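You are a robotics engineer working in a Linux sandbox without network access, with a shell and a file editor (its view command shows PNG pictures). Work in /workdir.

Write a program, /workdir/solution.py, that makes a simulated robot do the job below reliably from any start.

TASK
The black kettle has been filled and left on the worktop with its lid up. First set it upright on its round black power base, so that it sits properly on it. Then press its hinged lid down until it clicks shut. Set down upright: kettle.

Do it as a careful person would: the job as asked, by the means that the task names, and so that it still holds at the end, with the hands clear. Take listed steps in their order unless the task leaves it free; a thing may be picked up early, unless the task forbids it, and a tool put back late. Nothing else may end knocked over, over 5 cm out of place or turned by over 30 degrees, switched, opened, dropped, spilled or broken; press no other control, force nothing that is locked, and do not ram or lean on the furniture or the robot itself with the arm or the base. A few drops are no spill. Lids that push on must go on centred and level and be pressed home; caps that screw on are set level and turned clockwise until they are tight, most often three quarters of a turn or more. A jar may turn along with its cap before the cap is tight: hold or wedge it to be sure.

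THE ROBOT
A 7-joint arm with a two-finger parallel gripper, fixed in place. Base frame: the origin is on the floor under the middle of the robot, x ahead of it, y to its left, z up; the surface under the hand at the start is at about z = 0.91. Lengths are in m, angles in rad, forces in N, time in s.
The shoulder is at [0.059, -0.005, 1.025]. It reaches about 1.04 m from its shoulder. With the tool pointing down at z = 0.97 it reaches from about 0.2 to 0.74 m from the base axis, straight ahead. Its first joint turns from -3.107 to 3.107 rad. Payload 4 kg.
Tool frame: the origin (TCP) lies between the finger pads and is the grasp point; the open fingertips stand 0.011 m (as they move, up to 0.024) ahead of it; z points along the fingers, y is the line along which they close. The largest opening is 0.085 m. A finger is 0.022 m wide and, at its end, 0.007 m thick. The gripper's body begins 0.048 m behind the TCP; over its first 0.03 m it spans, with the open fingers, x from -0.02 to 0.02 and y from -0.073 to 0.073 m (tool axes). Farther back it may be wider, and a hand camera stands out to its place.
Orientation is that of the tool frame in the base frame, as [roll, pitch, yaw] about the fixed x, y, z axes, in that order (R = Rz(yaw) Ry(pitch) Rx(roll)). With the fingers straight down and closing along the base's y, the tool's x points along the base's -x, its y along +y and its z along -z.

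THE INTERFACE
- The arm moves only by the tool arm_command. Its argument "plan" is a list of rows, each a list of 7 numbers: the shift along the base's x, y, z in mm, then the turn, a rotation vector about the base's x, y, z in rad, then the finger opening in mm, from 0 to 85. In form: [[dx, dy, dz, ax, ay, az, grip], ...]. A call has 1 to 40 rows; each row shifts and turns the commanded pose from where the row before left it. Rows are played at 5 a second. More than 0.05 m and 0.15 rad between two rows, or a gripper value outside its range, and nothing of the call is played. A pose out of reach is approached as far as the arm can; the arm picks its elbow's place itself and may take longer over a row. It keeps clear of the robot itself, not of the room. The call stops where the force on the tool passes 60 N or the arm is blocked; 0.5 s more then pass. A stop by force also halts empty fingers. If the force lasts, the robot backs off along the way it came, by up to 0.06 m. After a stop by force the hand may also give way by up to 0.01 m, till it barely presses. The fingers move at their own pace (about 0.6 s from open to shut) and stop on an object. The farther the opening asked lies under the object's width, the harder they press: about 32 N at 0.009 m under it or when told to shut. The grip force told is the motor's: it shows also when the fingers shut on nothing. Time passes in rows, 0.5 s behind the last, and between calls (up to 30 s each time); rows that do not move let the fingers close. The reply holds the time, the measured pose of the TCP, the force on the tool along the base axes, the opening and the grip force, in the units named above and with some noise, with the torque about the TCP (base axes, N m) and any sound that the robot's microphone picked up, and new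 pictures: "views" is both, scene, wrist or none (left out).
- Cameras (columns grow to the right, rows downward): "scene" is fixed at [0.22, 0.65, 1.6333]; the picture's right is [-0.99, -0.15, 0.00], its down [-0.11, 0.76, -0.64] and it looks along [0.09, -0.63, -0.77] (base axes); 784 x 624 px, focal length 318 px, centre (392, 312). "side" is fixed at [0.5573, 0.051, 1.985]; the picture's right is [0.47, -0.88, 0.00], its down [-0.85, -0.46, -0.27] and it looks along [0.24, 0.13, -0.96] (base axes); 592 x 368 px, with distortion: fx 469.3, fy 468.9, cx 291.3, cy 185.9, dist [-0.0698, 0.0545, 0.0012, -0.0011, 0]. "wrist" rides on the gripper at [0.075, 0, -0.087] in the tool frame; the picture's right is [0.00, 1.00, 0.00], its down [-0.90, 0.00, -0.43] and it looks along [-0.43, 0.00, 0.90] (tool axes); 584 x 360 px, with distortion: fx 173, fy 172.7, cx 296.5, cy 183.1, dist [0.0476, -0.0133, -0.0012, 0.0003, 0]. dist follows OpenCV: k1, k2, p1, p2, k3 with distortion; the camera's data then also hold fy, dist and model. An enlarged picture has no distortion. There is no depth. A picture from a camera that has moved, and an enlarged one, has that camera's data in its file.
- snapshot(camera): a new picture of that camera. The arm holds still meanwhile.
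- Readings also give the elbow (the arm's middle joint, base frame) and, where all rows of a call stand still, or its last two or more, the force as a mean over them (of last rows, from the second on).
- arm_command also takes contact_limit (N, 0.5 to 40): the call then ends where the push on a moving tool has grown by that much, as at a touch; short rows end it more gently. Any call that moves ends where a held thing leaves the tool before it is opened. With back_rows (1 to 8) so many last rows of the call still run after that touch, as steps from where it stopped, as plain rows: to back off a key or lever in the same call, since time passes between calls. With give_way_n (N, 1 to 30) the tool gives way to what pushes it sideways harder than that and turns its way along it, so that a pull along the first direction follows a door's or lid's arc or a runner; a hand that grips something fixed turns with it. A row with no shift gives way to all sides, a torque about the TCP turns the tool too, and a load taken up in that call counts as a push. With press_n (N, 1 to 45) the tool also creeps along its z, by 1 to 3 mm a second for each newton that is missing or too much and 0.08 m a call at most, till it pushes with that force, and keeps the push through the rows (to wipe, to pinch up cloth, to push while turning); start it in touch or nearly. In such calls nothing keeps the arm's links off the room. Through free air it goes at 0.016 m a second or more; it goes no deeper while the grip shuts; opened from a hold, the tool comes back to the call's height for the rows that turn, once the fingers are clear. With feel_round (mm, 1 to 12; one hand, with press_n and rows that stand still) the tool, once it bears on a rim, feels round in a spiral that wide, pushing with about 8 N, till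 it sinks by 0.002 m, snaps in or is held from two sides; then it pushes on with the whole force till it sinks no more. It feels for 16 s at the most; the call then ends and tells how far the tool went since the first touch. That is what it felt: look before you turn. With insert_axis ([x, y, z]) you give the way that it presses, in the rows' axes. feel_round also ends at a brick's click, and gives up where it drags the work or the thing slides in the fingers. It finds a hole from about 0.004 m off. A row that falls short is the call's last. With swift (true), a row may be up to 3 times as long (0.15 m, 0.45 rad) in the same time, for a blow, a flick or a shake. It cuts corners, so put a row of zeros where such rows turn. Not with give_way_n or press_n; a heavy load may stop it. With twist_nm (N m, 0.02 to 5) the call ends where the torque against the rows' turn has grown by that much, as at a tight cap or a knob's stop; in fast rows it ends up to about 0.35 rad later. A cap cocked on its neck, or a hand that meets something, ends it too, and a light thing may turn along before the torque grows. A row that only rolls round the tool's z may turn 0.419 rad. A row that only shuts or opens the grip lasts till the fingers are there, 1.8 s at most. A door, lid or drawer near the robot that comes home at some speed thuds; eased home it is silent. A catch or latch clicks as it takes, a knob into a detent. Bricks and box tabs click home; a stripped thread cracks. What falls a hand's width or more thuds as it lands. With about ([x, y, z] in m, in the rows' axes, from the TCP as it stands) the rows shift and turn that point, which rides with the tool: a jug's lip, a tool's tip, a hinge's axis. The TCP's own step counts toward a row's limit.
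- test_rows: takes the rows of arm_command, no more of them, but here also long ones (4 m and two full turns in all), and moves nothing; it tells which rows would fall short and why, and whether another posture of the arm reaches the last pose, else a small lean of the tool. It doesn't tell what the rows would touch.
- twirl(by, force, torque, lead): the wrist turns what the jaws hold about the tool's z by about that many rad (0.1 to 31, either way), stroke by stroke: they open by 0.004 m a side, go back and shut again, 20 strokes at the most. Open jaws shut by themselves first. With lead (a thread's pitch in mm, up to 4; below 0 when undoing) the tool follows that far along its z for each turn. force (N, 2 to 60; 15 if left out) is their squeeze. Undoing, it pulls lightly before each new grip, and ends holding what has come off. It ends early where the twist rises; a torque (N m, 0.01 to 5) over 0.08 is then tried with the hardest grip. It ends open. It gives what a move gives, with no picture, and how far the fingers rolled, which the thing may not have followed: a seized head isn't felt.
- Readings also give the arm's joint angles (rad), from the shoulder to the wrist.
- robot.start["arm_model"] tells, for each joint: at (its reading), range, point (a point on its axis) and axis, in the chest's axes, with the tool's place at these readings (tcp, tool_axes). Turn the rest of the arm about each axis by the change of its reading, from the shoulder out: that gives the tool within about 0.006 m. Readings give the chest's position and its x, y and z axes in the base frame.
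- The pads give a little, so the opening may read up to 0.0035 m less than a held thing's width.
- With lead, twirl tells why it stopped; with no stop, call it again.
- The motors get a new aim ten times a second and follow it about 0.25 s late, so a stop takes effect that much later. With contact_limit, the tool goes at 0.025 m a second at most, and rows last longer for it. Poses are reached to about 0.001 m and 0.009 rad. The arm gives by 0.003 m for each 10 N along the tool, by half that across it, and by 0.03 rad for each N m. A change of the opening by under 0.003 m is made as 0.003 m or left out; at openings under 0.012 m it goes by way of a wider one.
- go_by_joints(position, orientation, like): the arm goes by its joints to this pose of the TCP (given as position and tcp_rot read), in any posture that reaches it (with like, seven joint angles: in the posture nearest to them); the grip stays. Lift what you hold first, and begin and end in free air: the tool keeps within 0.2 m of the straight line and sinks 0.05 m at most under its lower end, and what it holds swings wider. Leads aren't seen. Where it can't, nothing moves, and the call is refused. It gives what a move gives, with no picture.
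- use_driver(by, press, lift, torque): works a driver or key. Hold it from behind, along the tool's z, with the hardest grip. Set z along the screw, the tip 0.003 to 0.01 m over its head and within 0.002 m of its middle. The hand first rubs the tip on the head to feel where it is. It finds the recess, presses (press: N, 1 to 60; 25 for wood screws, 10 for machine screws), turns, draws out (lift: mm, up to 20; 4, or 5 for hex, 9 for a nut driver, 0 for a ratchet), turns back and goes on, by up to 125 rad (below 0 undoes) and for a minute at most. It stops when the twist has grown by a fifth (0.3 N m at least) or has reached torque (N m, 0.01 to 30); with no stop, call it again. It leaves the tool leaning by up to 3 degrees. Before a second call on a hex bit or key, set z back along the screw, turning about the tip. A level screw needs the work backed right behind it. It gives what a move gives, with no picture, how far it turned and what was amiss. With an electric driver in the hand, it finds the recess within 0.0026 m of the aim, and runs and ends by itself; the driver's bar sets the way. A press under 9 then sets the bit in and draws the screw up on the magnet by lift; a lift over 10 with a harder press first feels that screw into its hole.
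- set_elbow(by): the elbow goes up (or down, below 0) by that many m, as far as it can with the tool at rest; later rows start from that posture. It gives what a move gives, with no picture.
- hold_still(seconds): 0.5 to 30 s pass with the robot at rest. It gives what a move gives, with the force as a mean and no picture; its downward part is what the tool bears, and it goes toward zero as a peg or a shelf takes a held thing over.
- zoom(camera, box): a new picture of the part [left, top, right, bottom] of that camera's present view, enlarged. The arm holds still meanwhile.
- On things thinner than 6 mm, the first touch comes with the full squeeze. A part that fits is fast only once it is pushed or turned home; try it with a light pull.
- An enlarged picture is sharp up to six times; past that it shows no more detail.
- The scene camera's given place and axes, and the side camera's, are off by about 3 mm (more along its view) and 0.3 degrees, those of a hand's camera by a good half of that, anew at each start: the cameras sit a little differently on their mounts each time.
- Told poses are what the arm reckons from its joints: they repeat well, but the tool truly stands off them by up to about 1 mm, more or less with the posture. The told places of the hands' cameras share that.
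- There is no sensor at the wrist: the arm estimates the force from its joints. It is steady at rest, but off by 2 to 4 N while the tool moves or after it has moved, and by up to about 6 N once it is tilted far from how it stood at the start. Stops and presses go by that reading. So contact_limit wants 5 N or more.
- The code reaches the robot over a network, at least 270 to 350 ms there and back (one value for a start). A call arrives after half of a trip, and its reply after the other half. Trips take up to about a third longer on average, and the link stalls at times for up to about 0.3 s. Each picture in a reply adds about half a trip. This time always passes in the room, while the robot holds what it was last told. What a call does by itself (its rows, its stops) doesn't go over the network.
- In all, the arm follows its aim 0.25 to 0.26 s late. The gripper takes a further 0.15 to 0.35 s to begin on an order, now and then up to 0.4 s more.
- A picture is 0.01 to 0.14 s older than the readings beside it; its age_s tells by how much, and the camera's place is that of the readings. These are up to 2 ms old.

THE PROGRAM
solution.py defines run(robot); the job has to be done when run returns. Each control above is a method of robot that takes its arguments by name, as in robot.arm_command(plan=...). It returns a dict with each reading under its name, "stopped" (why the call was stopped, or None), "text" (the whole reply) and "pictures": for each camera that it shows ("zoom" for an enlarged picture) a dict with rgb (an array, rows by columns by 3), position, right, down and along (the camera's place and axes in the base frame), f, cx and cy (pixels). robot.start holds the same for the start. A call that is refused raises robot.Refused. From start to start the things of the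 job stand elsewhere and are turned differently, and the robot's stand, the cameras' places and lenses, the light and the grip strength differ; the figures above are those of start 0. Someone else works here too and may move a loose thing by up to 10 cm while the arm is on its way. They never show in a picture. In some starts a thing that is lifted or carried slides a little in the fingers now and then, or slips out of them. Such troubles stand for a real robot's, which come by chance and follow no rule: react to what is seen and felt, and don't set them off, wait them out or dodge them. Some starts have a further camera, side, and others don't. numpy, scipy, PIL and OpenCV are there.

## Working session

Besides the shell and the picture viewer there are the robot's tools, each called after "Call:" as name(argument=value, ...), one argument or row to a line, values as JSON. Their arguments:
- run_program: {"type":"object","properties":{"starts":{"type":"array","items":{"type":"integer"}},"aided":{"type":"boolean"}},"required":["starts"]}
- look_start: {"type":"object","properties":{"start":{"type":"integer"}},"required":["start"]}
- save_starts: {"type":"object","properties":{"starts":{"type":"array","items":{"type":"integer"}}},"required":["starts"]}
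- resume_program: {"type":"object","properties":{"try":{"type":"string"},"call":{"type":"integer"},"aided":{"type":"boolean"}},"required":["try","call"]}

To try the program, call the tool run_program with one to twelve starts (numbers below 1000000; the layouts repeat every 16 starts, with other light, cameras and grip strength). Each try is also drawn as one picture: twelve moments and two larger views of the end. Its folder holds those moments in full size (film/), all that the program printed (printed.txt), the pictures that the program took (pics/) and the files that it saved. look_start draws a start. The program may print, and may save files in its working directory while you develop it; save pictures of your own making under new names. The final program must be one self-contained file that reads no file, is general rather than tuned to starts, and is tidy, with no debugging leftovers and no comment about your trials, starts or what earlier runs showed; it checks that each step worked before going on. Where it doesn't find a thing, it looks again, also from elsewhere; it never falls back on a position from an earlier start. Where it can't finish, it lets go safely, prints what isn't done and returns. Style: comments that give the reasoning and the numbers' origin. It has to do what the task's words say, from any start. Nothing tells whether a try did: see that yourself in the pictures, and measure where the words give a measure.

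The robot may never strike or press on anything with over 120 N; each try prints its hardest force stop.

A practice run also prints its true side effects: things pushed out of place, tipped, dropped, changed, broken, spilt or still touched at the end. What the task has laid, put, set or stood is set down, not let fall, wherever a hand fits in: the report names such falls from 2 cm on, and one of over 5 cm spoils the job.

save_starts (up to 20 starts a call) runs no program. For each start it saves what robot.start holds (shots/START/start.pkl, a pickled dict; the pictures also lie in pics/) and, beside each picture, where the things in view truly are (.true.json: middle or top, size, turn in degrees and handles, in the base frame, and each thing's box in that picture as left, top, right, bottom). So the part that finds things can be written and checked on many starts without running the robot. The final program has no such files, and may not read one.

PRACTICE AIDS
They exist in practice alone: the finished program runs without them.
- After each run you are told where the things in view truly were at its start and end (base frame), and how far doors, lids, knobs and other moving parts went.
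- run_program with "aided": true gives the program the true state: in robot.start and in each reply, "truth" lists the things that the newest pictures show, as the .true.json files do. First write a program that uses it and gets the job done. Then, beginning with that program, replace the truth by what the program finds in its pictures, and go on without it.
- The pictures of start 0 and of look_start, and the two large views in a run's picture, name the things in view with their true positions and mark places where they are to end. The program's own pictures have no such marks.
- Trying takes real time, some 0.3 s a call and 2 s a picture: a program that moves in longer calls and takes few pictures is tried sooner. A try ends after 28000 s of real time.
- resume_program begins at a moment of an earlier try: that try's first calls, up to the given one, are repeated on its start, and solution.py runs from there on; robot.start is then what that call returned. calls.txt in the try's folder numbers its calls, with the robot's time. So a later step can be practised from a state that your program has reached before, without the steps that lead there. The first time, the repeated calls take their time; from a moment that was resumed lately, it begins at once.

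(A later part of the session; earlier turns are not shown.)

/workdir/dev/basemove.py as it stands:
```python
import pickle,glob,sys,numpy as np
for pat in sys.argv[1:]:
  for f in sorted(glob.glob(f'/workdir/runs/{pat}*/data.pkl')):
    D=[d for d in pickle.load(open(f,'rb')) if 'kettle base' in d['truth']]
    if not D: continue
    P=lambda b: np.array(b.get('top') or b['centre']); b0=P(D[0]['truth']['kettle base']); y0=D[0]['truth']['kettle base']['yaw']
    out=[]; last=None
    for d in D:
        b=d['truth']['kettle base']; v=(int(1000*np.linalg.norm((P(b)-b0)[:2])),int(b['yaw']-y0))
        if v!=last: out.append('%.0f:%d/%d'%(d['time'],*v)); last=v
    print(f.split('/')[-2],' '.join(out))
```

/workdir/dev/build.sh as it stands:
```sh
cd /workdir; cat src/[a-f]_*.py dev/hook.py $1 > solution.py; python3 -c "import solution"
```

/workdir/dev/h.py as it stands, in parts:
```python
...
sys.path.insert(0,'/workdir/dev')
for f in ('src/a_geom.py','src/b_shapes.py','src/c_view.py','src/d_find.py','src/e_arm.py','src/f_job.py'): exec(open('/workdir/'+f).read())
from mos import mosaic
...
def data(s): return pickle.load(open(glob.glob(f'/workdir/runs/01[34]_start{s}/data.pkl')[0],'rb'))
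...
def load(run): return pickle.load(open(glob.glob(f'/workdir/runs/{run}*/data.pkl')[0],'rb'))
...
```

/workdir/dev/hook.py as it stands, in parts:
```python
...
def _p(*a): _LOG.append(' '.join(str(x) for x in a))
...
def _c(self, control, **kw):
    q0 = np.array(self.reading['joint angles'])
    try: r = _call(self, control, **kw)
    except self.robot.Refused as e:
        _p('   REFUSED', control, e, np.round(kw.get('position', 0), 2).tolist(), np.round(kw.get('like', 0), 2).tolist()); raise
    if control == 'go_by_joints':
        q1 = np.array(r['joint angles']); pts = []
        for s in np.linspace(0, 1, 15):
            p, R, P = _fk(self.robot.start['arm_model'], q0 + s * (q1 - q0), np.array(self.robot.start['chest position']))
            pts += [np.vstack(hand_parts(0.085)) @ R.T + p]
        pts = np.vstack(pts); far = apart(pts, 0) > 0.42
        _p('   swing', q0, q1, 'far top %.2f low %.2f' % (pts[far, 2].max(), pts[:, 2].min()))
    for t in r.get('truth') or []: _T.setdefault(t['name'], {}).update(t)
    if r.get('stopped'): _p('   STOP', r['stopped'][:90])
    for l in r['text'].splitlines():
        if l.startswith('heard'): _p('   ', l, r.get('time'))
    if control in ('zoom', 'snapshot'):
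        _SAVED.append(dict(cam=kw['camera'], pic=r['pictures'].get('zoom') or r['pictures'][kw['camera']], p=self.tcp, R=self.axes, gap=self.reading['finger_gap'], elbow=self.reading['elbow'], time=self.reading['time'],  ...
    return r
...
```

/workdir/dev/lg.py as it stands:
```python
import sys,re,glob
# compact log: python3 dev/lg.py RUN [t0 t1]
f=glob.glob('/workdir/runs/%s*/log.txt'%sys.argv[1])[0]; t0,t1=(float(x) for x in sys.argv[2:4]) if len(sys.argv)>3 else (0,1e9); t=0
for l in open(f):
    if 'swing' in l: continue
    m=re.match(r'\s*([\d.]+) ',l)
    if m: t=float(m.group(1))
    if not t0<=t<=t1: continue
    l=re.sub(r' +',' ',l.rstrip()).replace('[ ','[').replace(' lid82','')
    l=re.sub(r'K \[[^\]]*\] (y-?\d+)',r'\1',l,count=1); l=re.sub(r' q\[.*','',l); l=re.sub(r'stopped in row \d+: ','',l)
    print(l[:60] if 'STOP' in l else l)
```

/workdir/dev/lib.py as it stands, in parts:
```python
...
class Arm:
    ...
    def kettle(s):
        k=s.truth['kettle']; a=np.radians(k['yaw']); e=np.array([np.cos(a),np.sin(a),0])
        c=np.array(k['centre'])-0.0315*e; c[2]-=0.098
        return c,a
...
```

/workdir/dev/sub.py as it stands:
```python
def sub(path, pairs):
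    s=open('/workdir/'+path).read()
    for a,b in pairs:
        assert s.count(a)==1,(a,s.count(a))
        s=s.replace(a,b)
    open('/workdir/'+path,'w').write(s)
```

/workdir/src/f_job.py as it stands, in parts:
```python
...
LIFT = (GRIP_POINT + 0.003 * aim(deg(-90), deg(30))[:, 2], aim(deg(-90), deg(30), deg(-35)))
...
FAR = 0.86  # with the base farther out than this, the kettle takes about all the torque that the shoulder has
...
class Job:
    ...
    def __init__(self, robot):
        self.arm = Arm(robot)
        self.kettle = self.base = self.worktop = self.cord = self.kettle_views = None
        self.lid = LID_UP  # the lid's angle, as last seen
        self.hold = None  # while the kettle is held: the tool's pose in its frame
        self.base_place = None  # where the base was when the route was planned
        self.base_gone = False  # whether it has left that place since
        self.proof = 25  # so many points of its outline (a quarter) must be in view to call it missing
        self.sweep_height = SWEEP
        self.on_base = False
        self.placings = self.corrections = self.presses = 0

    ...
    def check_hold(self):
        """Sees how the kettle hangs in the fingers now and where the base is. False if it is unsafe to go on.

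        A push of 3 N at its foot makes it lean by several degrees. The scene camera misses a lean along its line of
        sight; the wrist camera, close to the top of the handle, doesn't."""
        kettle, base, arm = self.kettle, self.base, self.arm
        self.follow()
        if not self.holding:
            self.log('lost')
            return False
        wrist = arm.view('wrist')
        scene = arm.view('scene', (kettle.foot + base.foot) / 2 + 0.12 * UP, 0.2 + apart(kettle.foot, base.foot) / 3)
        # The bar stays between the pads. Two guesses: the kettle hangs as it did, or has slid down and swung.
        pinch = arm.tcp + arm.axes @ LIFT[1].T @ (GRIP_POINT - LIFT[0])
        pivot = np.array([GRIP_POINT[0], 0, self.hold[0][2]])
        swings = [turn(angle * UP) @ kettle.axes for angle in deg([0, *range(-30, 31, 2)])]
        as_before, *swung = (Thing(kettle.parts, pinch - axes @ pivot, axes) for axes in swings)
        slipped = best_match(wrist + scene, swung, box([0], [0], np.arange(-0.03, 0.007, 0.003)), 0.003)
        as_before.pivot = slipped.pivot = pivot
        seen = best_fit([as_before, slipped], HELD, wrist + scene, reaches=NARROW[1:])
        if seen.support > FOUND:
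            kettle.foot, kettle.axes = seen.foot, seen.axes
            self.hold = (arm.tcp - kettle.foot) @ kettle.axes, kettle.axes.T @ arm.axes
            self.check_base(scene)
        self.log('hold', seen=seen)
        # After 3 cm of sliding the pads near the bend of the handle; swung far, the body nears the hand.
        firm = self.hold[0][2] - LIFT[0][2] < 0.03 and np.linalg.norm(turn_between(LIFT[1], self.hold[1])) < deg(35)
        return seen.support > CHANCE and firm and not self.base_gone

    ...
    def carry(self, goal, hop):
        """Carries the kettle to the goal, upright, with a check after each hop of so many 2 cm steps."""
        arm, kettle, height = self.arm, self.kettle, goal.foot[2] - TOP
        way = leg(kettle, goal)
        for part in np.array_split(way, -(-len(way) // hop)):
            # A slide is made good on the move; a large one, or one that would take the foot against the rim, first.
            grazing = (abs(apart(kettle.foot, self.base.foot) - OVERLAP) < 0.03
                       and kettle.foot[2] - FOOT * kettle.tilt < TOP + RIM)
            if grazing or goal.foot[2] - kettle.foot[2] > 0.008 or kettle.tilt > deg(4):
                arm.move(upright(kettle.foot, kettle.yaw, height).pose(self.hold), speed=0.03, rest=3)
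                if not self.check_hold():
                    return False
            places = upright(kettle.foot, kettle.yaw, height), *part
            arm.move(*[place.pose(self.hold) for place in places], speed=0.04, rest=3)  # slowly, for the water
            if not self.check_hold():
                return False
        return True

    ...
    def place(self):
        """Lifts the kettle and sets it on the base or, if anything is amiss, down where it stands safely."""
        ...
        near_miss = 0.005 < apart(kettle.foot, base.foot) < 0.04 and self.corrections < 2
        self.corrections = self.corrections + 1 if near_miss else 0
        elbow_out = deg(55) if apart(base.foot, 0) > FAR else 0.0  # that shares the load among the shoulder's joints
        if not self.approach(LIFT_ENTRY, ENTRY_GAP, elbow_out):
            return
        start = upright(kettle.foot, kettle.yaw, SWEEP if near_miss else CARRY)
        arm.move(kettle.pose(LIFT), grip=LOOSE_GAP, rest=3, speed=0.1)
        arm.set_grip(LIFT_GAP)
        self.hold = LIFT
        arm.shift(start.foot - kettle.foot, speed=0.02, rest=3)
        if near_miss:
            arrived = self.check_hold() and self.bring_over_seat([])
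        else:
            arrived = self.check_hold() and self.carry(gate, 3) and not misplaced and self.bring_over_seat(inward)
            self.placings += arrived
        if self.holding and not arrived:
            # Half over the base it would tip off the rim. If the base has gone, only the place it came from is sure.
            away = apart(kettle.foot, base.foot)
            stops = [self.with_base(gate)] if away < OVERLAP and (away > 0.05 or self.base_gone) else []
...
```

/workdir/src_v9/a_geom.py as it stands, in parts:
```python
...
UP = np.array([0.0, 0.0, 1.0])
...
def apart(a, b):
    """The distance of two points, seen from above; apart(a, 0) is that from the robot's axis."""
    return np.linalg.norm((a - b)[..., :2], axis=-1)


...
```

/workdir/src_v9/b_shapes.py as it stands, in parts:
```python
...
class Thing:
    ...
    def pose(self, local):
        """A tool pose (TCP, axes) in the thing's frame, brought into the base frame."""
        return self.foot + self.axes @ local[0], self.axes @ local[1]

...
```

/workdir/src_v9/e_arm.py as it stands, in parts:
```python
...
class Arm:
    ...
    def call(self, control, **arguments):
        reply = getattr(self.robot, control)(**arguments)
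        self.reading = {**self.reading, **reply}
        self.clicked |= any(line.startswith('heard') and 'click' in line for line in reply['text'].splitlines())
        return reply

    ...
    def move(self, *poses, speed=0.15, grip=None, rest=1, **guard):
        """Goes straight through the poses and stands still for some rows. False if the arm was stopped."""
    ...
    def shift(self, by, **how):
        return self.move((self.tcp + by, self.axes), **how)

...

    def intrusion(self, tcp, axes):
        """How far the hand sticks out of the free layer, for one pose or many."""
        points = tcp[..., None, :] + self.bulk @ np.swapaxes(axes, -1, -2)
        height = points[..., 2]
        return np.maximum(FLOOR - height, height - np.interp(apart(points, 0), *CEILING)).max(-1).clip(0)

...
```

```bash
cd /workdir && python3 - <<'E'
exec(open('dev/sub.py').read())
sub('src/e_arm.py',[
("""    def intrusion(self, tcp, axes):
""","""    def lower_elbow(self):
        \"\"\"Swings the elbow aside again, to about 55 degrees (0.22 above the shoulder), if it has drifted up.\"\"\"
        excess = self.reading['elbow'][2] - self.shoulder[2] - 0.22
        if excess > 0.02:
            self.call('set_elbow', by=-excess)

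    def intrusion(self, tcp, axes):
""")])
sub('src/f_job.py',[
("""        self.base_place = None  # where""","""        self.misjudged = 0.0  # by how much the pictures put the held kettle too high
        self.base_place = None  # where"""),
("""            kettle.foot, kettle.axes = seen.foot, seen.axes
            self.hold = (arm""","""            kettle.foot, kettle.axes = seen.foot - self.misjudged * UP, seen.axes
            self.hold = (arm"""),
("""            arm.move(*[place.pose(self.hold) for place in places], speed=0.04, rest=3)  # slowly, for the water
""","""            if apart(self.base.foot, 0) > FAR:
                arm.lower_elbow()
            arm.move(*[place.pose(self.hold) for place in places], speed=0.04, rest=3)  # slowly, for the water
"""),
("""        self.hold = LIFT
        arm.shift(start.foot - kettle.foot, speed=0.02, rest=3)
""","""        self.hold, self.misjudged, standing = LIFT, 0.0, kettle.foot
        if self.check_hold():  # it still stands, so its true height is known
            self.misjudged = np.clip(kettle.foot[2] - standing[2], -0.005, 0.005)  # more is no error of a mount
        arm.shift(start.foot - standing, speed=0.02, rest=3)
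"""),
])
sub('dev/hook.py',[("""    if control == 'go_by_joints':
""","""    if control == 'set_elbow': _p('   elbow', round(kw['by'], 3), q0, np.array(r['joint angles']), 'dz', round(r['elbow'][2] - e0, 3), 'tcp', (self.tcp - p0) * 1000, r['time'])
    if control == 'go_by_joints':
"""),("""    q0 = np.array(self.reading['joint angles'])
""","""    q0 = np.array(self.reading['joint angles']); p0 = self.tcp; e0 = self.reading['elbow'][2]
""")])
E
sh dev/build.sh; grep swing runs/062_start317/log.txt | head -7 | cut -c1-100; grep -m3 "ready\|hold" runs/062_start317/log.txt | sed 's/.*q\[/q[/'
```

```text
   swing [-1.7 -0.  -1.6  1.1 -0.   2.1 -3.1] [-0.3 -0.4  0.   1.8 -0.1  0.9  0.1] far top 1.43 low 
   swing [-0.3 -0.4  0.   1.8 -0.1  0.9  0.1] [ 0.2 -0.5 -0.   2.   0.1  0.7 -0.1] far top 1.43 low 
   swing [ 0.2 -0.5 -0.   2.   0.1  0.7 -0.1] [-0.2  0.   0.1  1.5 -0.1  0.8  0.1] far top 1.48 low 
   swing [-0.2  0.   0.1  1.5 -0.1  0.8  0.1] [-0.2 -0.1  0.1  1.6 -0.6  0.9  0.8] far top 1.47 low 
   swing [-0.2 -0.1  0.1  1.6 -0.6  0.9  0.8] [-0.4  0.2  0.1  1.3 -0.7  1.4  1.2] far top 1.47 low 
   swing [-0.4  0.2  0.1  1.3 -0.7  1.4  1.2] [-0.5  0.3 -0.   1.2 -1.   1.6  1.8] far top 1.47 low 
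   swing [-0.2  0.   0.3  1.5 -0.8  0.9  1.2] [-0.2 -0.1  0.1  1.7 -0.1  0.4  0.1] far top 1.46 low 
q[-0.5  0.6 -0.1  1.8 -1.1  1.2  2.5]
q[-0.3  0.5 -0.1  1.7 -1.2  1.1  2.7]
q[-0.3  0.5 -0.1  1.7 -1.3  0.9  2.6]
```

Call:
run_program(
  starts=[317,125],
  aided=true,
)

```text
start 317: the program ran to its end; ended at 627 s after 318 calls; force stops 0; side effects: kettle base was pushed out of place; kettle base cord was pushed out of place; picture: runs/063_start317/film.png
truly, at the start (base frame, m): kettle middle [0.68, 0.1, 1.008], turned 157.0 degrees; kettle base top [0.887, -0.221, 0.927], turned 52.0 degrees; kettle lid middle [0.659, 0.108, 1.166], turned to 81.9 degrees (shut 0.0, open 82.0); hob power key middle [0.367, -0.063, 0.916], slid to -0.0 (shut 0.0, open 0.002); hob minus key middle [0.339, -0.091, 0.916], slid to -0.0 (shut 0.0, open 0.002); hob plus key middle [0.31, -0.12, 0.916], slid to -0.0 (shut 0.0, open 0.002); hob one zone key middle [0.268, -0.162, 0.916], slid to -0.0 (shut 0.0, open 0.002); pan lid middle [0.438, -0.269, 1.021], turned -135.0 degrees; hob two zone key middle [0.24, -0.19, 0.916], slid to -0.0 (shut 0.0, open 0.002); hob three zone key middle [0.211, -0.218, 0.916], slid to -0.0 (shut 0.0, open 0.002); saucepan middle [0.422, -0.322, 0.967], turned -107.0 degrees; hob four zone key middle [0.183, -0.247, 0.916], slid to -0.0 (shut 0.0, open 0.002); kettle switch middle [0.695, 0.198, 0.932], turned to -0.0 degrees (shut 0.0, open 14.0); pan lid middle [0.643, -0.325, 1.031], turned -135.0 degrees
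truly, at the end (base frame, m): kettle middle [0.906, -0.203, 1.024], turned 94.0 degrees; kettle base top [0.904, -0.237, 0.927], turned 89.0 degrees; kettle lid middle [0.907, -0.231, 1.125], turned to -0.0 degrees (shut 0.0, open 82.0); pan lid middle [0.441, -0.268, 1.021], turned -134.0 degrees; pan lid middle [0.643, -0.325, 1.031], turned -135.0 degrees
truly, parts that move: kettle lid turns from 0 (shut) to 82 (open) degrees: 81.9 at the start, -0 to 82 on the way, -0 at the end; hob power key slides from 0 (shut) to 2 (open) mm: -0 at the start, -0 to -0 on the way, -0 at the end; hob minus key slides from 0 (shut) to 2 (open) mm: -0 at the start, -0 to -0 on the way, -0 at the end; hob plus key slides from 0 (shut) to 2 (open) mm: -0 at the start, -0 to -0 on the way, -0 at the end; hob one zone key slides from 0 (shut) to 2 (open) mm: -0 at the start, -0 to -0 on the way, -0 at the end; hob two zone key slides from 0 (shut) to 2 (open) mm: -0 at the start, -0 to -0 on the way, -0 at the end; hob three zone key slides from 0 (shut) to 2 (open) mm: -0 at the start, -0 to -0 on the way, -0 at the end; hob four zone key slides from 0 (shut) to 2 (open) mm: -0 at the start, -0 to -0 on the way, -0 at the end
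Done: the kettle sits on its base, and its lid has clicked shut.

start 125: the program ran to its end; ended at 245 s after 130 calls; force stops 0; side effects: none; picture: runs/063_start125/film.png
truly, at the start (base frame, m): kettle middle [0.68, 0.1, 1.008], turned 157.0 degrees; kettle base top [0.887, -0.221, 0.927], turned 52.0 degrees; kettle lid middle [0.659, 0.108, 1.166], turned to 81.9 degrees (shut 0.0, open 82.0); hob power key middle [0.367, -0.063, 0.916], slid to -0.0 (shut 0.0, open 0.002); hob minus key middle [0.339, -0.091, 0.916], slid to -0.0 (shut 0.0, open 0.002); hob plus key middle [0.31, -0.12, 0.916], slid to -0.0 (shut 0.0, open 0.002); hob one zone key middle [0.268, -0.162, 0.916], slid to -0.0 (shut 0.0, open 0.002); pan lid middle [0.438, -0.269, 1.021], turned -135.0 degrees; hob two zone key middle [0.24, -0.19, 0.916], slid to -0.0 (shut 0.0, open 0.002); hob three zone key middle [0.211, -0.218, 0.916], slid to -0.0 (shut 0.0, open 0.002); saucepan middle [0.422, -0.322, 0.967], turned -107.0 degrees; dryer dial middle [0.371, -0.043, 0.762], turned to 0.0 degrees (shut 0.0, open 300.0); hob four zone key middle [0.183, -0.247, 0.916], slid to -0.0 (shut 0.0, open 0.002); kettle switch middle [0.695, 0.198, 0.932], turned to -0.0 degrees (shut 0.0, open 14.0); pan lid middle [0.643, -0.325, 1.031], turned -135.0 degrees
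truly, at the end (base frame, m): kettle middle [0.89, -0.209, 1.024], turned 97.0 degrees; kettle base top [0.894, -0.246, 0.927], turned 72.0 degrees; kettle lid middle [0.893, -0.237, 1.125], turned to -0.0 degrees (shut 0.0, open 82.0); pan lid middle [0.643, -0.325, 1.031], turned -135.0 degrees; pan lid middle [0.438, -0.269, 1.021], turned -135.0 degrees
truly, parts that move: kettle lid turns from 0 (shut) to 82 (open) degrees: 81.9 at the start, -0 to 82 on the way, -0 at the end; hob power key slides from 0 (shut) to 2 (open) mm: -0 at the start, -0 to -0 on the way, -0 at the end; hob minus key slides from 0 (shut) to 2 (open) mm: -0 at the start, -0 to -0 on the way, -0 at the end; hob plus key slides from 0 (shut) to 2 (open) mm: -0 at the start, -0 to -0 on the way, -0 at the end; hob one zone key slides from 0 (shut) to 2 (open) mm: -0 at the start, -0 to -0 on the way, -0 at the end; hob two zone key slides from 0 (shut) to 2 (open) mm: -0 at the start, -0 to -0 on the way, -0 at the end; hob three zone key slides from 0 (shut) to 2 (open) mm: -0 at the start, -0 to -0 on the way, -0 at the end; dryer dial turns from 0 (shut) to 300 (open) degrees: 0 at the start, 0 to 0 on the way, 0 at the end
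Done: the kettle sits on its base, and its lid has clicked shut.
```

```bash
cd /workdir && cp final_v3.py solution.py; python3 dev/basemove.py 063; cat > dev/sag.py <<'E'
import sys,re,glob
run=sys.argv[1]; t0,t1=(float(x) for x in sys.argv[2:4]) if len(sys.argv)>3 else (0,1e9); R=float(sys.argv[4]) if len(sys.argv)>4 else 75; t=0; near=False
for l in open(glob.glob('/workdir/runs/%s*/log.txt'%run)[0]):
    m=re.match(r'\s*([\d.]+) ',l)
    if m: t=float(m.group(1))
    if not t0<=t<=t1: continue
    c=re.sub(r'\[ ','[',re.sub(' +',' ',l)).strip()
    if 'route' in l or 'STOP' in l or 'lost' in l or 'REFUSED' in l: print('  ',re.sub(r'stopped in row \d+: ','',c)[:60])
    if c.startswith('elbow') and near: print('  ',re.sub(r'\[[^\]]*\] \[','[',c,count=1))
    if ' hold ' not in l and ' down ' not in l: continue
    g=lambda p: (re.search(p,c) or [0,''])[1]
    kb=[int(x) for x in g(r'T k-b\[([^\]]*)\]').split()]; near=(kb[0]**2+kb[1]**2)**.5<=R
    if near or ' down ' in l: print(c[:10],'y'+g(r' y(-?\d+)'),'s'+g(r' s([\d.]+)'),'eK'+g(r'eK(\[[^\]]*\])'),'eB'+g(r'eB(\[[^\]]*\])'),'T',str(kb).replace(',',''),g(r'T k-b[^l]*ln(\[[^\]]*\])'),'by'+g(r'by(-?\d+)'),g(r'(F\[[^\]]*\])'),g(r' (g[\d./]+)'),'q3',(g(r'q\[(.*)\]').split()+['']*3)[2])
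E
python3 dev/sag.py 063_start317 0 200 500 | cut -c1-130 | head -60
```

```text
063_start125 13:0/0 126:2/2 138:4/4 142:12/10 145:18/14 149:23/18 173:25/20
063_start317 13:0/0 302:2/1 370:2/2 499:2/1 503:7/-1 506:24/-2 521:24/-3 525:25/-3 533:23/29 536:23/33 560:23/37
   23.3 route [-123.0, 169.0, 121.0] [-35.0, 48.0, 121.0] [5.0,
57.3 hold  y157 s0.56 eK[0 5 -2] eB[2 3] T [-178 306 2] [1.4 0.4] by52 F[1 4 1] g44.5/23 q3 -1.3
62.7 hold  y159 s0.52 eK[2 4 -1] eB[2 4] T [-175 310 42] [2. 1.2] by52 F[2 1 -13] g44.5/23 q3 -1.4
   elbow -0.026 [-1. 1. -1.4 1.7 0. 0.6 1.8] dz -0.002 tcp [0.1 -0.1 -0.2] 65.6
69.2 hold  y146 s0.45 eK[3 3 -1] eB[2 4] T [-155 261 39] [0.5 -0.4] by52 F[0 0 -15] g44.5/23 q3 -1.3
   elbow -0.061 [-1. 0.9 -1.3 1.8 -0. 0.4 1.7] dz 0.0 tcp [0. 0. 0.1] 73.3
77.0 hold  y132 s0.47 eK[3 4 -2] eB[3 4] T [-138 205 39] [0.3 -1.1] by52 F[1 2 -13] g43.9/23 q3 -1.2
   elbow -0.1 [-1. 1.1 -1.6 1.8 1.3 0.5 0.3] dz -0.112 tcp [0.1 0.1 -1.4] 82.3
85.6 hold  y123 s0.50 eK[5 6 -2] eB[3 4] T [-127 168 41] [1.2 -1.2] by52 F[0 2 -14] g43.9/22 q3 -1.4
   elbow -0.051 [-0.9 1. -1.6 1.8 1.6 0.6 -0.1] dz -0.049 tcp [0. -1. -0.2] 88.5
91.1 hold  y122 s0.50 eK[4 6 -2] eB[3 3] T [-115 154 29] [1.8 -1.7] by52 F[-1 0 -14] g43.9/23 q3 -1.6
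94.9 hold  y122 s0.46 eK[4 4 -2] eB[3 4] T [-104 138 28] [1.6 -2.2] by52 F[0 2 -13] g43.9/22 q3 -1.6
99.3 hold  y121 s0.43 eK[3 3 -1] eB[2 4] T [-94 122 30] [1.3 -1.8] by52 F[-2 4 -13] g43.9/22 q3 -1.6
102.9 hold y121 s0.42 eK[4 3 0] eB[3 4] T [-82 109 29] [1.1 -1.7] by52 F[1 4 -13] g43.9/22 q3 -1.6
106.5 hold y121 s0.40 eK[2 2 -1] eB[2 3] T [-70 95 27] [0.5 -1.6] by52 F[1 3 -13] g43.9/23 q3 -1.6
110.1 hold y120 s0.42 eK[1 1 0] eB[2 3] T [-59 79 28] [1.2 -1.2] by52 F[-1 2 -13] g43.9/22 q3 -1.7
113.7 hold y120 s0.51 eK[0 0 2] eB[2 4] T [-47 65 26] [0.2 -1.4] by52 F[0 2 -13] g43.9/22 q3 -1.7
117.3 hold y120 s0.50 eK[0 -2 2] eB[2 4] T [-34 53 24] [-1.2 -1. ] by52 F[0 3 -11] g43.9/22 q3 -1.8
121.5 hold y123 s0.52 eK[1 -1 0] eB[2 3] T [-17 47 27] [-0.7 0.4] by52 F[0 2 -12] g43.9/22 q3 -1.8
125.1 hold y119 s0.47 eK[-2 -1 1] eB[2 4] T [-7 34 27] [-0.3 0. ] by52 F[1 3 -16] g43.9/22 q3 -1.8
128.5 hold y123 s0.49 eK[-2 -1 2] eB[27 11] T [14 30 26] [0.2 0.3] by52 F[1 3 -14] g43.9/22 q3 -1.8
132.5 hold y117 s0.47 eK[-1 -1 2] eB[29 12] T [21 28 25] [-0. 0.6] by52 F[4 3 -14] g43.9/23 q3 -1.7
136.5 hold y111 s0.47 eK[-3 1 1] eB[29 12] T [26 21 25] [0.1 0.5] by52 F[0 2 -15] g43.9/22 q3 -1.6
140.5 hold y104 s0.50 eK[-2 0 1] eB[29 12] T [29 17 26] [-0.2 0.8] by52 F[0 4 -12] g43.9/22 q3 -1.4
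144.6 hold y97 s0.48 eK[-4 1 1] eB[29 12] T [34 11 23] [0.1 1.1] by52 F[0 4 -13] g43.9/22 q3 -1.3
   STOP the force on the tool changed by as much as was asked; 
148.2 down y97 s0.48 eK[-1 2 0] eB[29 12] T [33 10 25] [1.4 1.7] by52 F[1 4 -7] g43.9/21 q3 
   176.8 route [-129.0, 159.0, 116.0] [-21.0, 55.0, 116.0] [5.0
```

```bash
cd /workdir && python3 dev/lg.py 063_start317 120 133 | cut -c1-150;  python3 dev/sag.py 063_start317 170 570 75 | cut -c1-125 | grep -v "^[0-9.]* hold.*T \[-\?[4-9][0-9] " | head -60; python3 - <<'E'
import pickle
D=pickle.load(open('/workdir/runs/063_start317/data.pkl','rb')); last=None
for d in D:
    T=d['truth']; s=str(T.get('saucepan',{}).get('centre'))
    if s!=last: print(d['time'],s,d['elbow'],d['p'].round(3)); last=s
print(min((d['elbow'][2],d['time'],d['elbow']) for d in D))
E
```

```text
121.5 hold y123 ln[-0.2 -0. ] s0.52 B s0.40 k-b[-18 43 26] | eK[1 -1 0] ey0.3 eB[2 3] T k-b[-17 47 27] ln[-0.7 0.4] by52 n56 | F[0 2 -12] g43.9/22
125.1 hold y119 ln[-0.3 0.3] s0.47 B s0.39 k-b[-11 30 28] | eK[-2 -1 1] ey-1.2 eB[2 4] T k-b[-7 34 27] ln[-0.3 0. ] by52 n52 | F[1 3 -16] g43.9/22
128.5 hold y123 ln[0.3 0.4] s0.49 B s0.48 k-b[-15 18 28] | eK[-2 -1 2] ey-1.1 eB[27 11] T k-b[14 30 26] ln[0.2 0.3] by52 n45 | F[1 3 -14] g43.9/22
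132.5 hold y117 ln[0.1 0.9] s0.47 B s0.53 k-b[-9 15 27] | eK[-1 -1 2] ey-0.9 eB[29 12] T k-b[21 28 25] ln[-0. 0.6] by52 n51 | F[4 3 -14] g43.9/23
   176.8 route [-129.0, 159.0, 116.0] [-21.0, 55.0, 116.0] [5.0
213.0 hold y94 s0.47 eK[-6 1 -1] eB[7 6] T [32 15 24] [0.6 5.8] by52 F[-1 5 1] g43.9/19 q3 -0.7
216.0 hold y96 s0.49 eK[-2 1 -3] eB[26 10] T [33 16 22] [-1.1 4.6] by52 F[-1 3 -10] g43.9/19 q3 -0.8
219.6 hold y94 s0.46 eK[-7 0 -2] eB[27 10] T [31 17 23] [-0.3 -0.5] by52 F[1 4 -9] g43.6/19 q3 -1.
223.0 hold y96 s0.50 eK[-7 -1 -3] eB[27 10] T [33 11 23] [-0.2 1.1] by52 F[2 3 -12] g43.6/20 q3 -1.
   STOP the force on the tool changed by as much as was asked; 
228.8 down y96 s0.50 eK[2 2 -6] eB[27 10] T [29 10 25] [2.2 3.3] by52 F[1 1 0] g43.6/18 q3 
   255.3 route [-129.0, 159.0, 121.0] [-21.0, 55.0, 121.0] [5.0
290.3 hold y92 s0.43 eK[-7 0 1] eB[0 2] T [29 17 24] [0.4 5.3] by52 F[1 4 1] g44.5/22 q3 -0.9
293.4 hold y91 s0.47 eK[-9 -3 2] eB[0 2] T [28 18 22] [-0.5 4.4] by52 F[1 3 -7] g43.9/21 q3 -0.9
   elbow -0.021 [-0.6 1. -1. 1.3 1.7 0.3 -0.4] dz -0.02 tcp [0.5 -0.3 0.3] 296.0
298.7 hold y95 s0.46 eK[-12 -1 -1] eB[-1 1] T [24 7 25] [-1.2 3.5] by52 F[2 4 -14] g43.9/21 q3 -1.1
301.9 hold y97 s0.47 eK[-9 -2 -1] eB[0 2] T [16 6 28] [-0.8 3. ] by53 F[1 5 -14] g43.9/21 q3 -1.1
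   STOP the force on the tool changed by as much as was asked; 
306.7 down y98 s0.47 eK[-9 0 -4] eB[0 2] T [19 6 21] [1. 3.6] by53 F[3 3 -6] g42.4/16 q3 
   333.8 route [-129.0, 160.0, 116.0] [-21.0, 55.0, 116.0] [5.0
369.5 hold y95 s0.44 eK[-10 -1 2] eB[-1 2] T [11 6 21] [3.2 2.4] by54 F[2 2 0] g42.8/18 q3 -0.8
373.1 hold y95 s0.47 eK[-9 -3 3] eB[-1 2] T [9 8 30] [1.4 2.3] by54 F[0 6 -15] g43.2/19 q3 -0.9
   elbow -0.039 [-0.7 1. -1.1 1.3 1.6 0.3 -0.1] dz -0.043 tcp [1.5 -0.1 1.7] 376.1
380.6 hold y105 s0.44 eK[-5 -1 0] eB[-2 2] T [-19 48 45] [1.2 2.2] by54 F[0 1 -14] g43.6/20 q3 -1.2
   STOP the force on the tool changed by as much as was asked; 
404.1 down y117 s0.51 eK[-1 1 -1] eB[-3 2] T [-127 162 1] [0.7 0.6] by54 F[2 1 -9] g43.6/21 q3 
   429.7 route [-151.0, 145.0, 115.0] [-43.0, 41.0, 115.0] [5.0
   STOP the arm was blocked (upper arm on something outside); t
517.6 hold y116 s0.46 eK[3 -1 3] eB[0 2] T [-39 40 24] [-1.5 -2. ] by50 F[-5 6 -4] g42.4/17 q3 -1.9
521.1 hold y114 s0.44 eK[5 -4 5] eB[0 2] T [-27 32 25] [-1.7 -4.2] by49 F[-10 8 -2] g43.9/22 q3 -1.9
524.8 hold y104 s0.39 eK[-7 -8 9] eB[-1 2] T [-19 26 27] [-3.4 -6.8] by49 F[-17 13 5] g46.8/38 q3 -1.9
   STOP the arm was blocked (upper arm on something outside); t
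527.4 hold y112 s0.45 eK[3 -5 5] eB[-1 3] T [-18 28 26] [-2.5 -4.7] by49 F[-8 7 -5] g46.4/37 q3 -1.9
533.0 hold y95 s0.49 eK[-6 -2 3] eB[2 3] T [20 9 23] [-0.2 2.3] by81 F[-2 5 -8] g43.2/19 q3 -1.6
536.5 hold y95 s0.51 eK[-4 -1 2] eB[1 2] T [10 3 24] [-0.4 1.7] by85 F[0 4 -8] g42.8/17 q3 -1.6
   STOP the force on the tool changed by as much as was asked; 
540.0 down y95 s0.51 eK[-6 0 0] eB[3 5] T [13 2 20] [2.3 2.4] by89 F[0 3 -7] g41.2/17 q3 
13.3 [0.422, -0.322, 0.967] [-0.097, 0.035, 1.4139] [ 0.443 -0.078  1.28 ]
(1.0658, 527.4, [0.343, -0.309, 1.0658])
```

```bash
cd /workdir && ls && wc -l src/*.py && cat src/e_arm.py
```

```text
dev
final_v1.py
final_v2.py
final_v3.py
m.png
m1.png
m_scene.png
m_side.png
pics
runs
shots
solution.py
src
src_old
src_v2
src_v3
src_v4
src_v5
src_v6
src_v7
src_v8
src_v9
start0
tab.py
   80 src/a_geom.py
   83 src/b_shapes.py
  175 src/c_view.py
  132 src/d_find.py
  193 src/e_arm.py
  545 src/f_job.py
 1208 total


# ----------------------------------------------------------------------------------------------------------------------
# The arm. A pose is a pair: the TCP and the tool's axes as the columns of a matrix.
# ----------------------------------------------------------------------------------------------------------------------

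# Free moves keep the hand in the layer of air above the open lid (1.23 when the kettle is on its base) and under the
# cooker hood (1.535, from 0.38 off the robot's axis) and the wall cupboards (1.43, from 0.62 off it).
FLOOR = 1.24
CEILING = (0.34, 0.38, 0.54, 0.60), (1.70, 1.52, 1.52, 1.41)  # distances from the axis, and the height allowed there
HIGH = 1.28  # the TCP's height in that layer


def aim(azimuth, pitch, roll=0.0):
    """Tool axes for fingers that point along the azimuth and down by the pitch, with the camera on top."""
    forward = level(azimuth) * np.cos(pitch) - UP * np.sin(pitch)
    across = level(azimuth - np.pi / 2)
    return np.column_stack([np.cross(across, forward), across, forward]) @ turn(roll * UP)


def backed(pose, by=0.09):
    """The pose drawn back, level, from where the fingers point."""
    return pose[0] - by * level(bearing(pose[1][:, 2])), pose[1]


class Arm:
    """Moves, readings and pictures."""

    def __init__(self, robot):
        self.robot, self.reading, self.model = robot, robot.start, robot.start['arm_model']
        self.grip = 85  # the opening last asked for, in mm
        self.clicked = False  # whether a click has been heard
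        self.chest = np.array(robot.start['chest position'])
        shoulder, elbow, wrist = np.array(self.model['point'])[[1, 3, 5]]
        self.shoulder = shoulder + self.chest
        self.upper, self.fore, self.hand = np.linalg.norm(np.diff([shoulder, elbow, wrist, self.model['tcp']], axis=0),
                                                          axis=1)
        self.bulk = np.vstack([*hand_parts(0.085), 0.055 * BALL - self.hand * UP])  # the hand and the wrist joint
        self.cameras = {name: View(robot.start['pictures'][name]) for name in ('wrist', 'scene')}
        self.wrist_eye = (self.cameras['wrist'].eye - self.tcp) @ self.axes
        self.wrist_axes = self.cameras['wrist'].axes @ self.axes
        # The scene camera is said to be off by 0.3 degrees and 3 mm, together 0.007 rad at its distance.
        self.scene_skew, self.scene_error = np.zeros(2), 0.007

    @property
    def tcp(self):
        return np.array(self.reading['position'])

    @property
    def axes(self):
        return Rotation.from_euler('xyz', self.reading['tcp_rot']).as_matrix()

    @property
    def gap(self):
        return self.reading['finger_gap']

    def at(self, tcp, axes):
        return np.linalg.norm(self.tcp - tcp) < 0.02 and np.linalg.norm(turn_between(self.axes, axes)) < 0.1

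    def call(self, control, **arguments):
        reply = getattr(self.robot, control)(**arguments)
        self.reading = {**self.reading, **reply}
        self.clicked |= any(line.startswith('heard') and 'click' in line for line in reply['text'].splitlines())
        return reply

    def forward(self, joints):
        """The pose for these joint angles, or the poses for many sets of them."""
        tcp, axes = np.array(self.model['tcp']), np.array(self.model['tool_axes']).T
        for i in reversed(range(7)):
            point = self.model['point'][i]
            step = turn(np.multiply.outer(joints[..., i] - self.model['at'][i], self.model['axis'][i]))
            tcp, axes = point + (step @ (tcp - point)[..., None])[..., 0], step @ axes
        return tcp + self.chest, axes

    def posture(self, tcp, axes, elbow_out=0.0):
        """Joint angles for a pose, with the elbow on top or swung aside by an angle; None if it is out of reach."""
        reach = tcp - self.hand * axes[:, 2] - self.shoulder
        length = np.linalg.norm(reach)
        if not 0.262 < length < self.upper + self.fore - 0.008:  # short of the elbow's stop, and of full stretch
            return None
        elbow = np.arccos((length ** 2 - self.upper ** 2 - self.fore ** 2) / (2 * self.upper * self.fore))
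        lean = np.arccos(reach[2] / length) - np.arcsin(self.fore * np.sin(elbow) / length)
        upper = turn(elbow_out * reach / length) @ turn(bearing(reach) * UP) @ turn([0, lean, 0])
        shoulder = Rotation.from_matrix(upper).as_euler('ZYZ') * [1, 1, -1] if elbow_out else (bearing(reach), lean, 0)
        rest = turn([0, -elbow, 0]) @ upper.T @ axes @ turn(np.pi * UP)
        wrists = [(np.arctan2(-s * rest[1, 2], s * rest[0, 2]), s * np.arccos(np.clip(rest[2, 2], -1, 1)),
                   np.arctan2(-s * rest[2, 1], -s * rest[2, 0])) for s in (1, -1)]
        wrist = min(wrists, key=lambda w: w[0] ** 2 + w[2] ** 2)  # of the two, the less twisted
        return np.r_[shoulder, elbow, wrist] if abs(wrist[1]) < 1.8 else None  # the wrist bends to 2.04

    def reaches(self, *poses):
        return all(self.posture(*pose) is not None for pose in poses)

    def in_reach(self, poses):
        """The first poses of a path, as far as the arm can follow them, and back off, without a leap of its joints."""
        reached, last = [], None
        for pose in poses:
            joints = self.posture(*pose)
            if joints is None or not self.reaches(backed(pose)) or reached and abs(joints - last).max() > 0.6:
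                break
            reached, last = [*reached, pose], joints
        return reached

    def move(self, *poses, speed=0.15, grip=None, rest=1, **guard):
        """Goes straight through the poses and stands still for some rows. False if the arm was stopped."""
        self.grip = self.grip if grip is None else grip
        rows, tcp, axes = [], self.tcp, self.axes
        for next_tcp, next_axes in poses:
            shift, spin = next_tcp - tcp, turn_between(axes, next_axes)
            # Five rows a second; at the top speed a row is 0.03 m or 0.12 rad, within the 0.05 and 0.15 allowed.
            count = int(max(np.linalg.norm(shift), np.linalg.norm(spin) / 4) / (speed / 5)) + 1
            rows += [[*(1000 * shift / count).tolist(), *(spin / count).tolist(), self.grip]] * count
            tcp, axes = next_tcp, next_axes
        rows += [[0, 0, 0, 0, 0, 0, self.grip]] * rest
        replies = (self.call('arm_command', plan=rows[i:i + 40], **guard) for i in range(0, len(rows), 40))
        return not any(reply['stopped'] for reply in replies)

    def shift(self, by, **how):
        return self.move((self.tcp + by, self.axes), **how)

        self.move(grip=opening, rest=6)  # the fingers begin up to 0.75 s late and need up to 0.6 s

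    def lower_elbow(self):
        """Swings the elbow aside again, to about 55 degrees (0.22 above the shoulder), if it has drifted up."""
        excess = self.reading['elbow'][2] - self.shoulder[2] - 0.22
        if excess > 0.02:
            self.call('set_elbow', by=-excess)

    def intrusion(self, tcp, axes):
        """How far the hand sticks out of the free layer, for one pose or many."""
        points = tcp[..., None, :] + self.bulk @ np.swapaxes(axes, -1, -2)
        height = points[..., 2]
        return np.maximum(FLOOR - height, height - np.interp(apart(points, 0), *CEILING)).max(-1).clip(0)

    def detour(self, goal):
        """The postures to pass on the way to the goal's, as few as keep the hand in the free layer; [] if none do."""
        start = np.array(self.reading['joint angles'])
        low, high = np.array(self.model['range']).T
        allowed = self.intrusion(*self.forward(np.array([start, goal]))).max() + 0.005

        def stops(bends):
            line = np.linspace(start, goal, len(bends) // 7 + 2)[1:-1]
            return np.vstack([start, np.clip(line + bends.reshape(-1, 7), low + 0.05, high - 0.05), goal])

        def intrusions(bends):
            way = stops(bends)
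            return self.intrusion(*self.forward(np.linspace(way[:-1], way[1:], 9).reshape(-1, 7)))

        for count in range(4):
            bends = np.zeros(7 * count)
            if count:  # bending the way by a radian costs as much as 5 mm of intrusion
                bends = least_squares(lambda b: np.r_[intrusions(b), 0.005 * b], bends, max_nfev=25).x
            if intrusions(bends).max() < allowed:
                return stops(bends)[1:]
        return []

    def swing(self, tcp, axes, elbow_out=0.0):
        """Goes to a pose by the joints, so as to arrive in a known posture. False if it isn't there afterwards."""
        goal = self.posture(tcp, axes, elbow_out)
        way = [] if goal is None else self.detour(goal)
        with suppress(self.robot.Refused):
            for count, joints in enumerate(way, 1):
                position, orientation = (tcp, axes) if count == len(way) else self.forward(joints)
                if self.call('go_by_joints', position=position.tolist(), like=joints.tolist(),
                             orientation=Rotation.from_matrix(orientation).as_euler('xyz').tolist())['stopped']:
                    break
        return self.at(tcp, axes)

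    def view(self, camera, around=None, radius=0.0):
        """A list with a new view, whole or enlarged to a ball round a point; empty if that ball isn't in sight."""
        lens = self.cameras[camera]
        if camera == 'wrist':
            lens.eye, lens.axes = self.tcp + self.axes @ self.wrist_eye, self.wrist_axes @ self.axes.T
        if around is None:
            picture = self.call('snapshot', camera=camera)['pictures'][camera]
        else:
            pixels = lens.project(around + radius * BALL)
            low, high = np.clip([pixels.min(0), pixels.max(0)], 0, lens.rgb.shape[1::-1])
            if (high - low).min() < 20:
                return []
            picture = self.call('zoom', camera=camera, box=[int(x) for x in (*low, *high)])['pictures']['zoom']
        parts = [part @ self.axes.T + self.tcp for part in hand_parts(self.gap)]
        if camera == 'wrist':
            return [View(picture, 0.005, parts[:5])]  # its mount is better but nearer; it sees the fingers and palm
        joints = [self.tcp - self.hand * self.axes[:, 2], np.array(self.reading['elbow']), self.shoulder]
        parts += [np.vstack([a + 0.065 * BALL, b + 0.065 * BALL]) for a, b in zip(joints, joints[1:])]  # the links
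        view = View(picture, self.scene_error, parts)
        view.centre += view.f * self.scene_skew
        return [view]

    def views(self, around=None, radius=0.0):
        return self.view('wrist', around, radius) + self.view('scene', around, radius)
```

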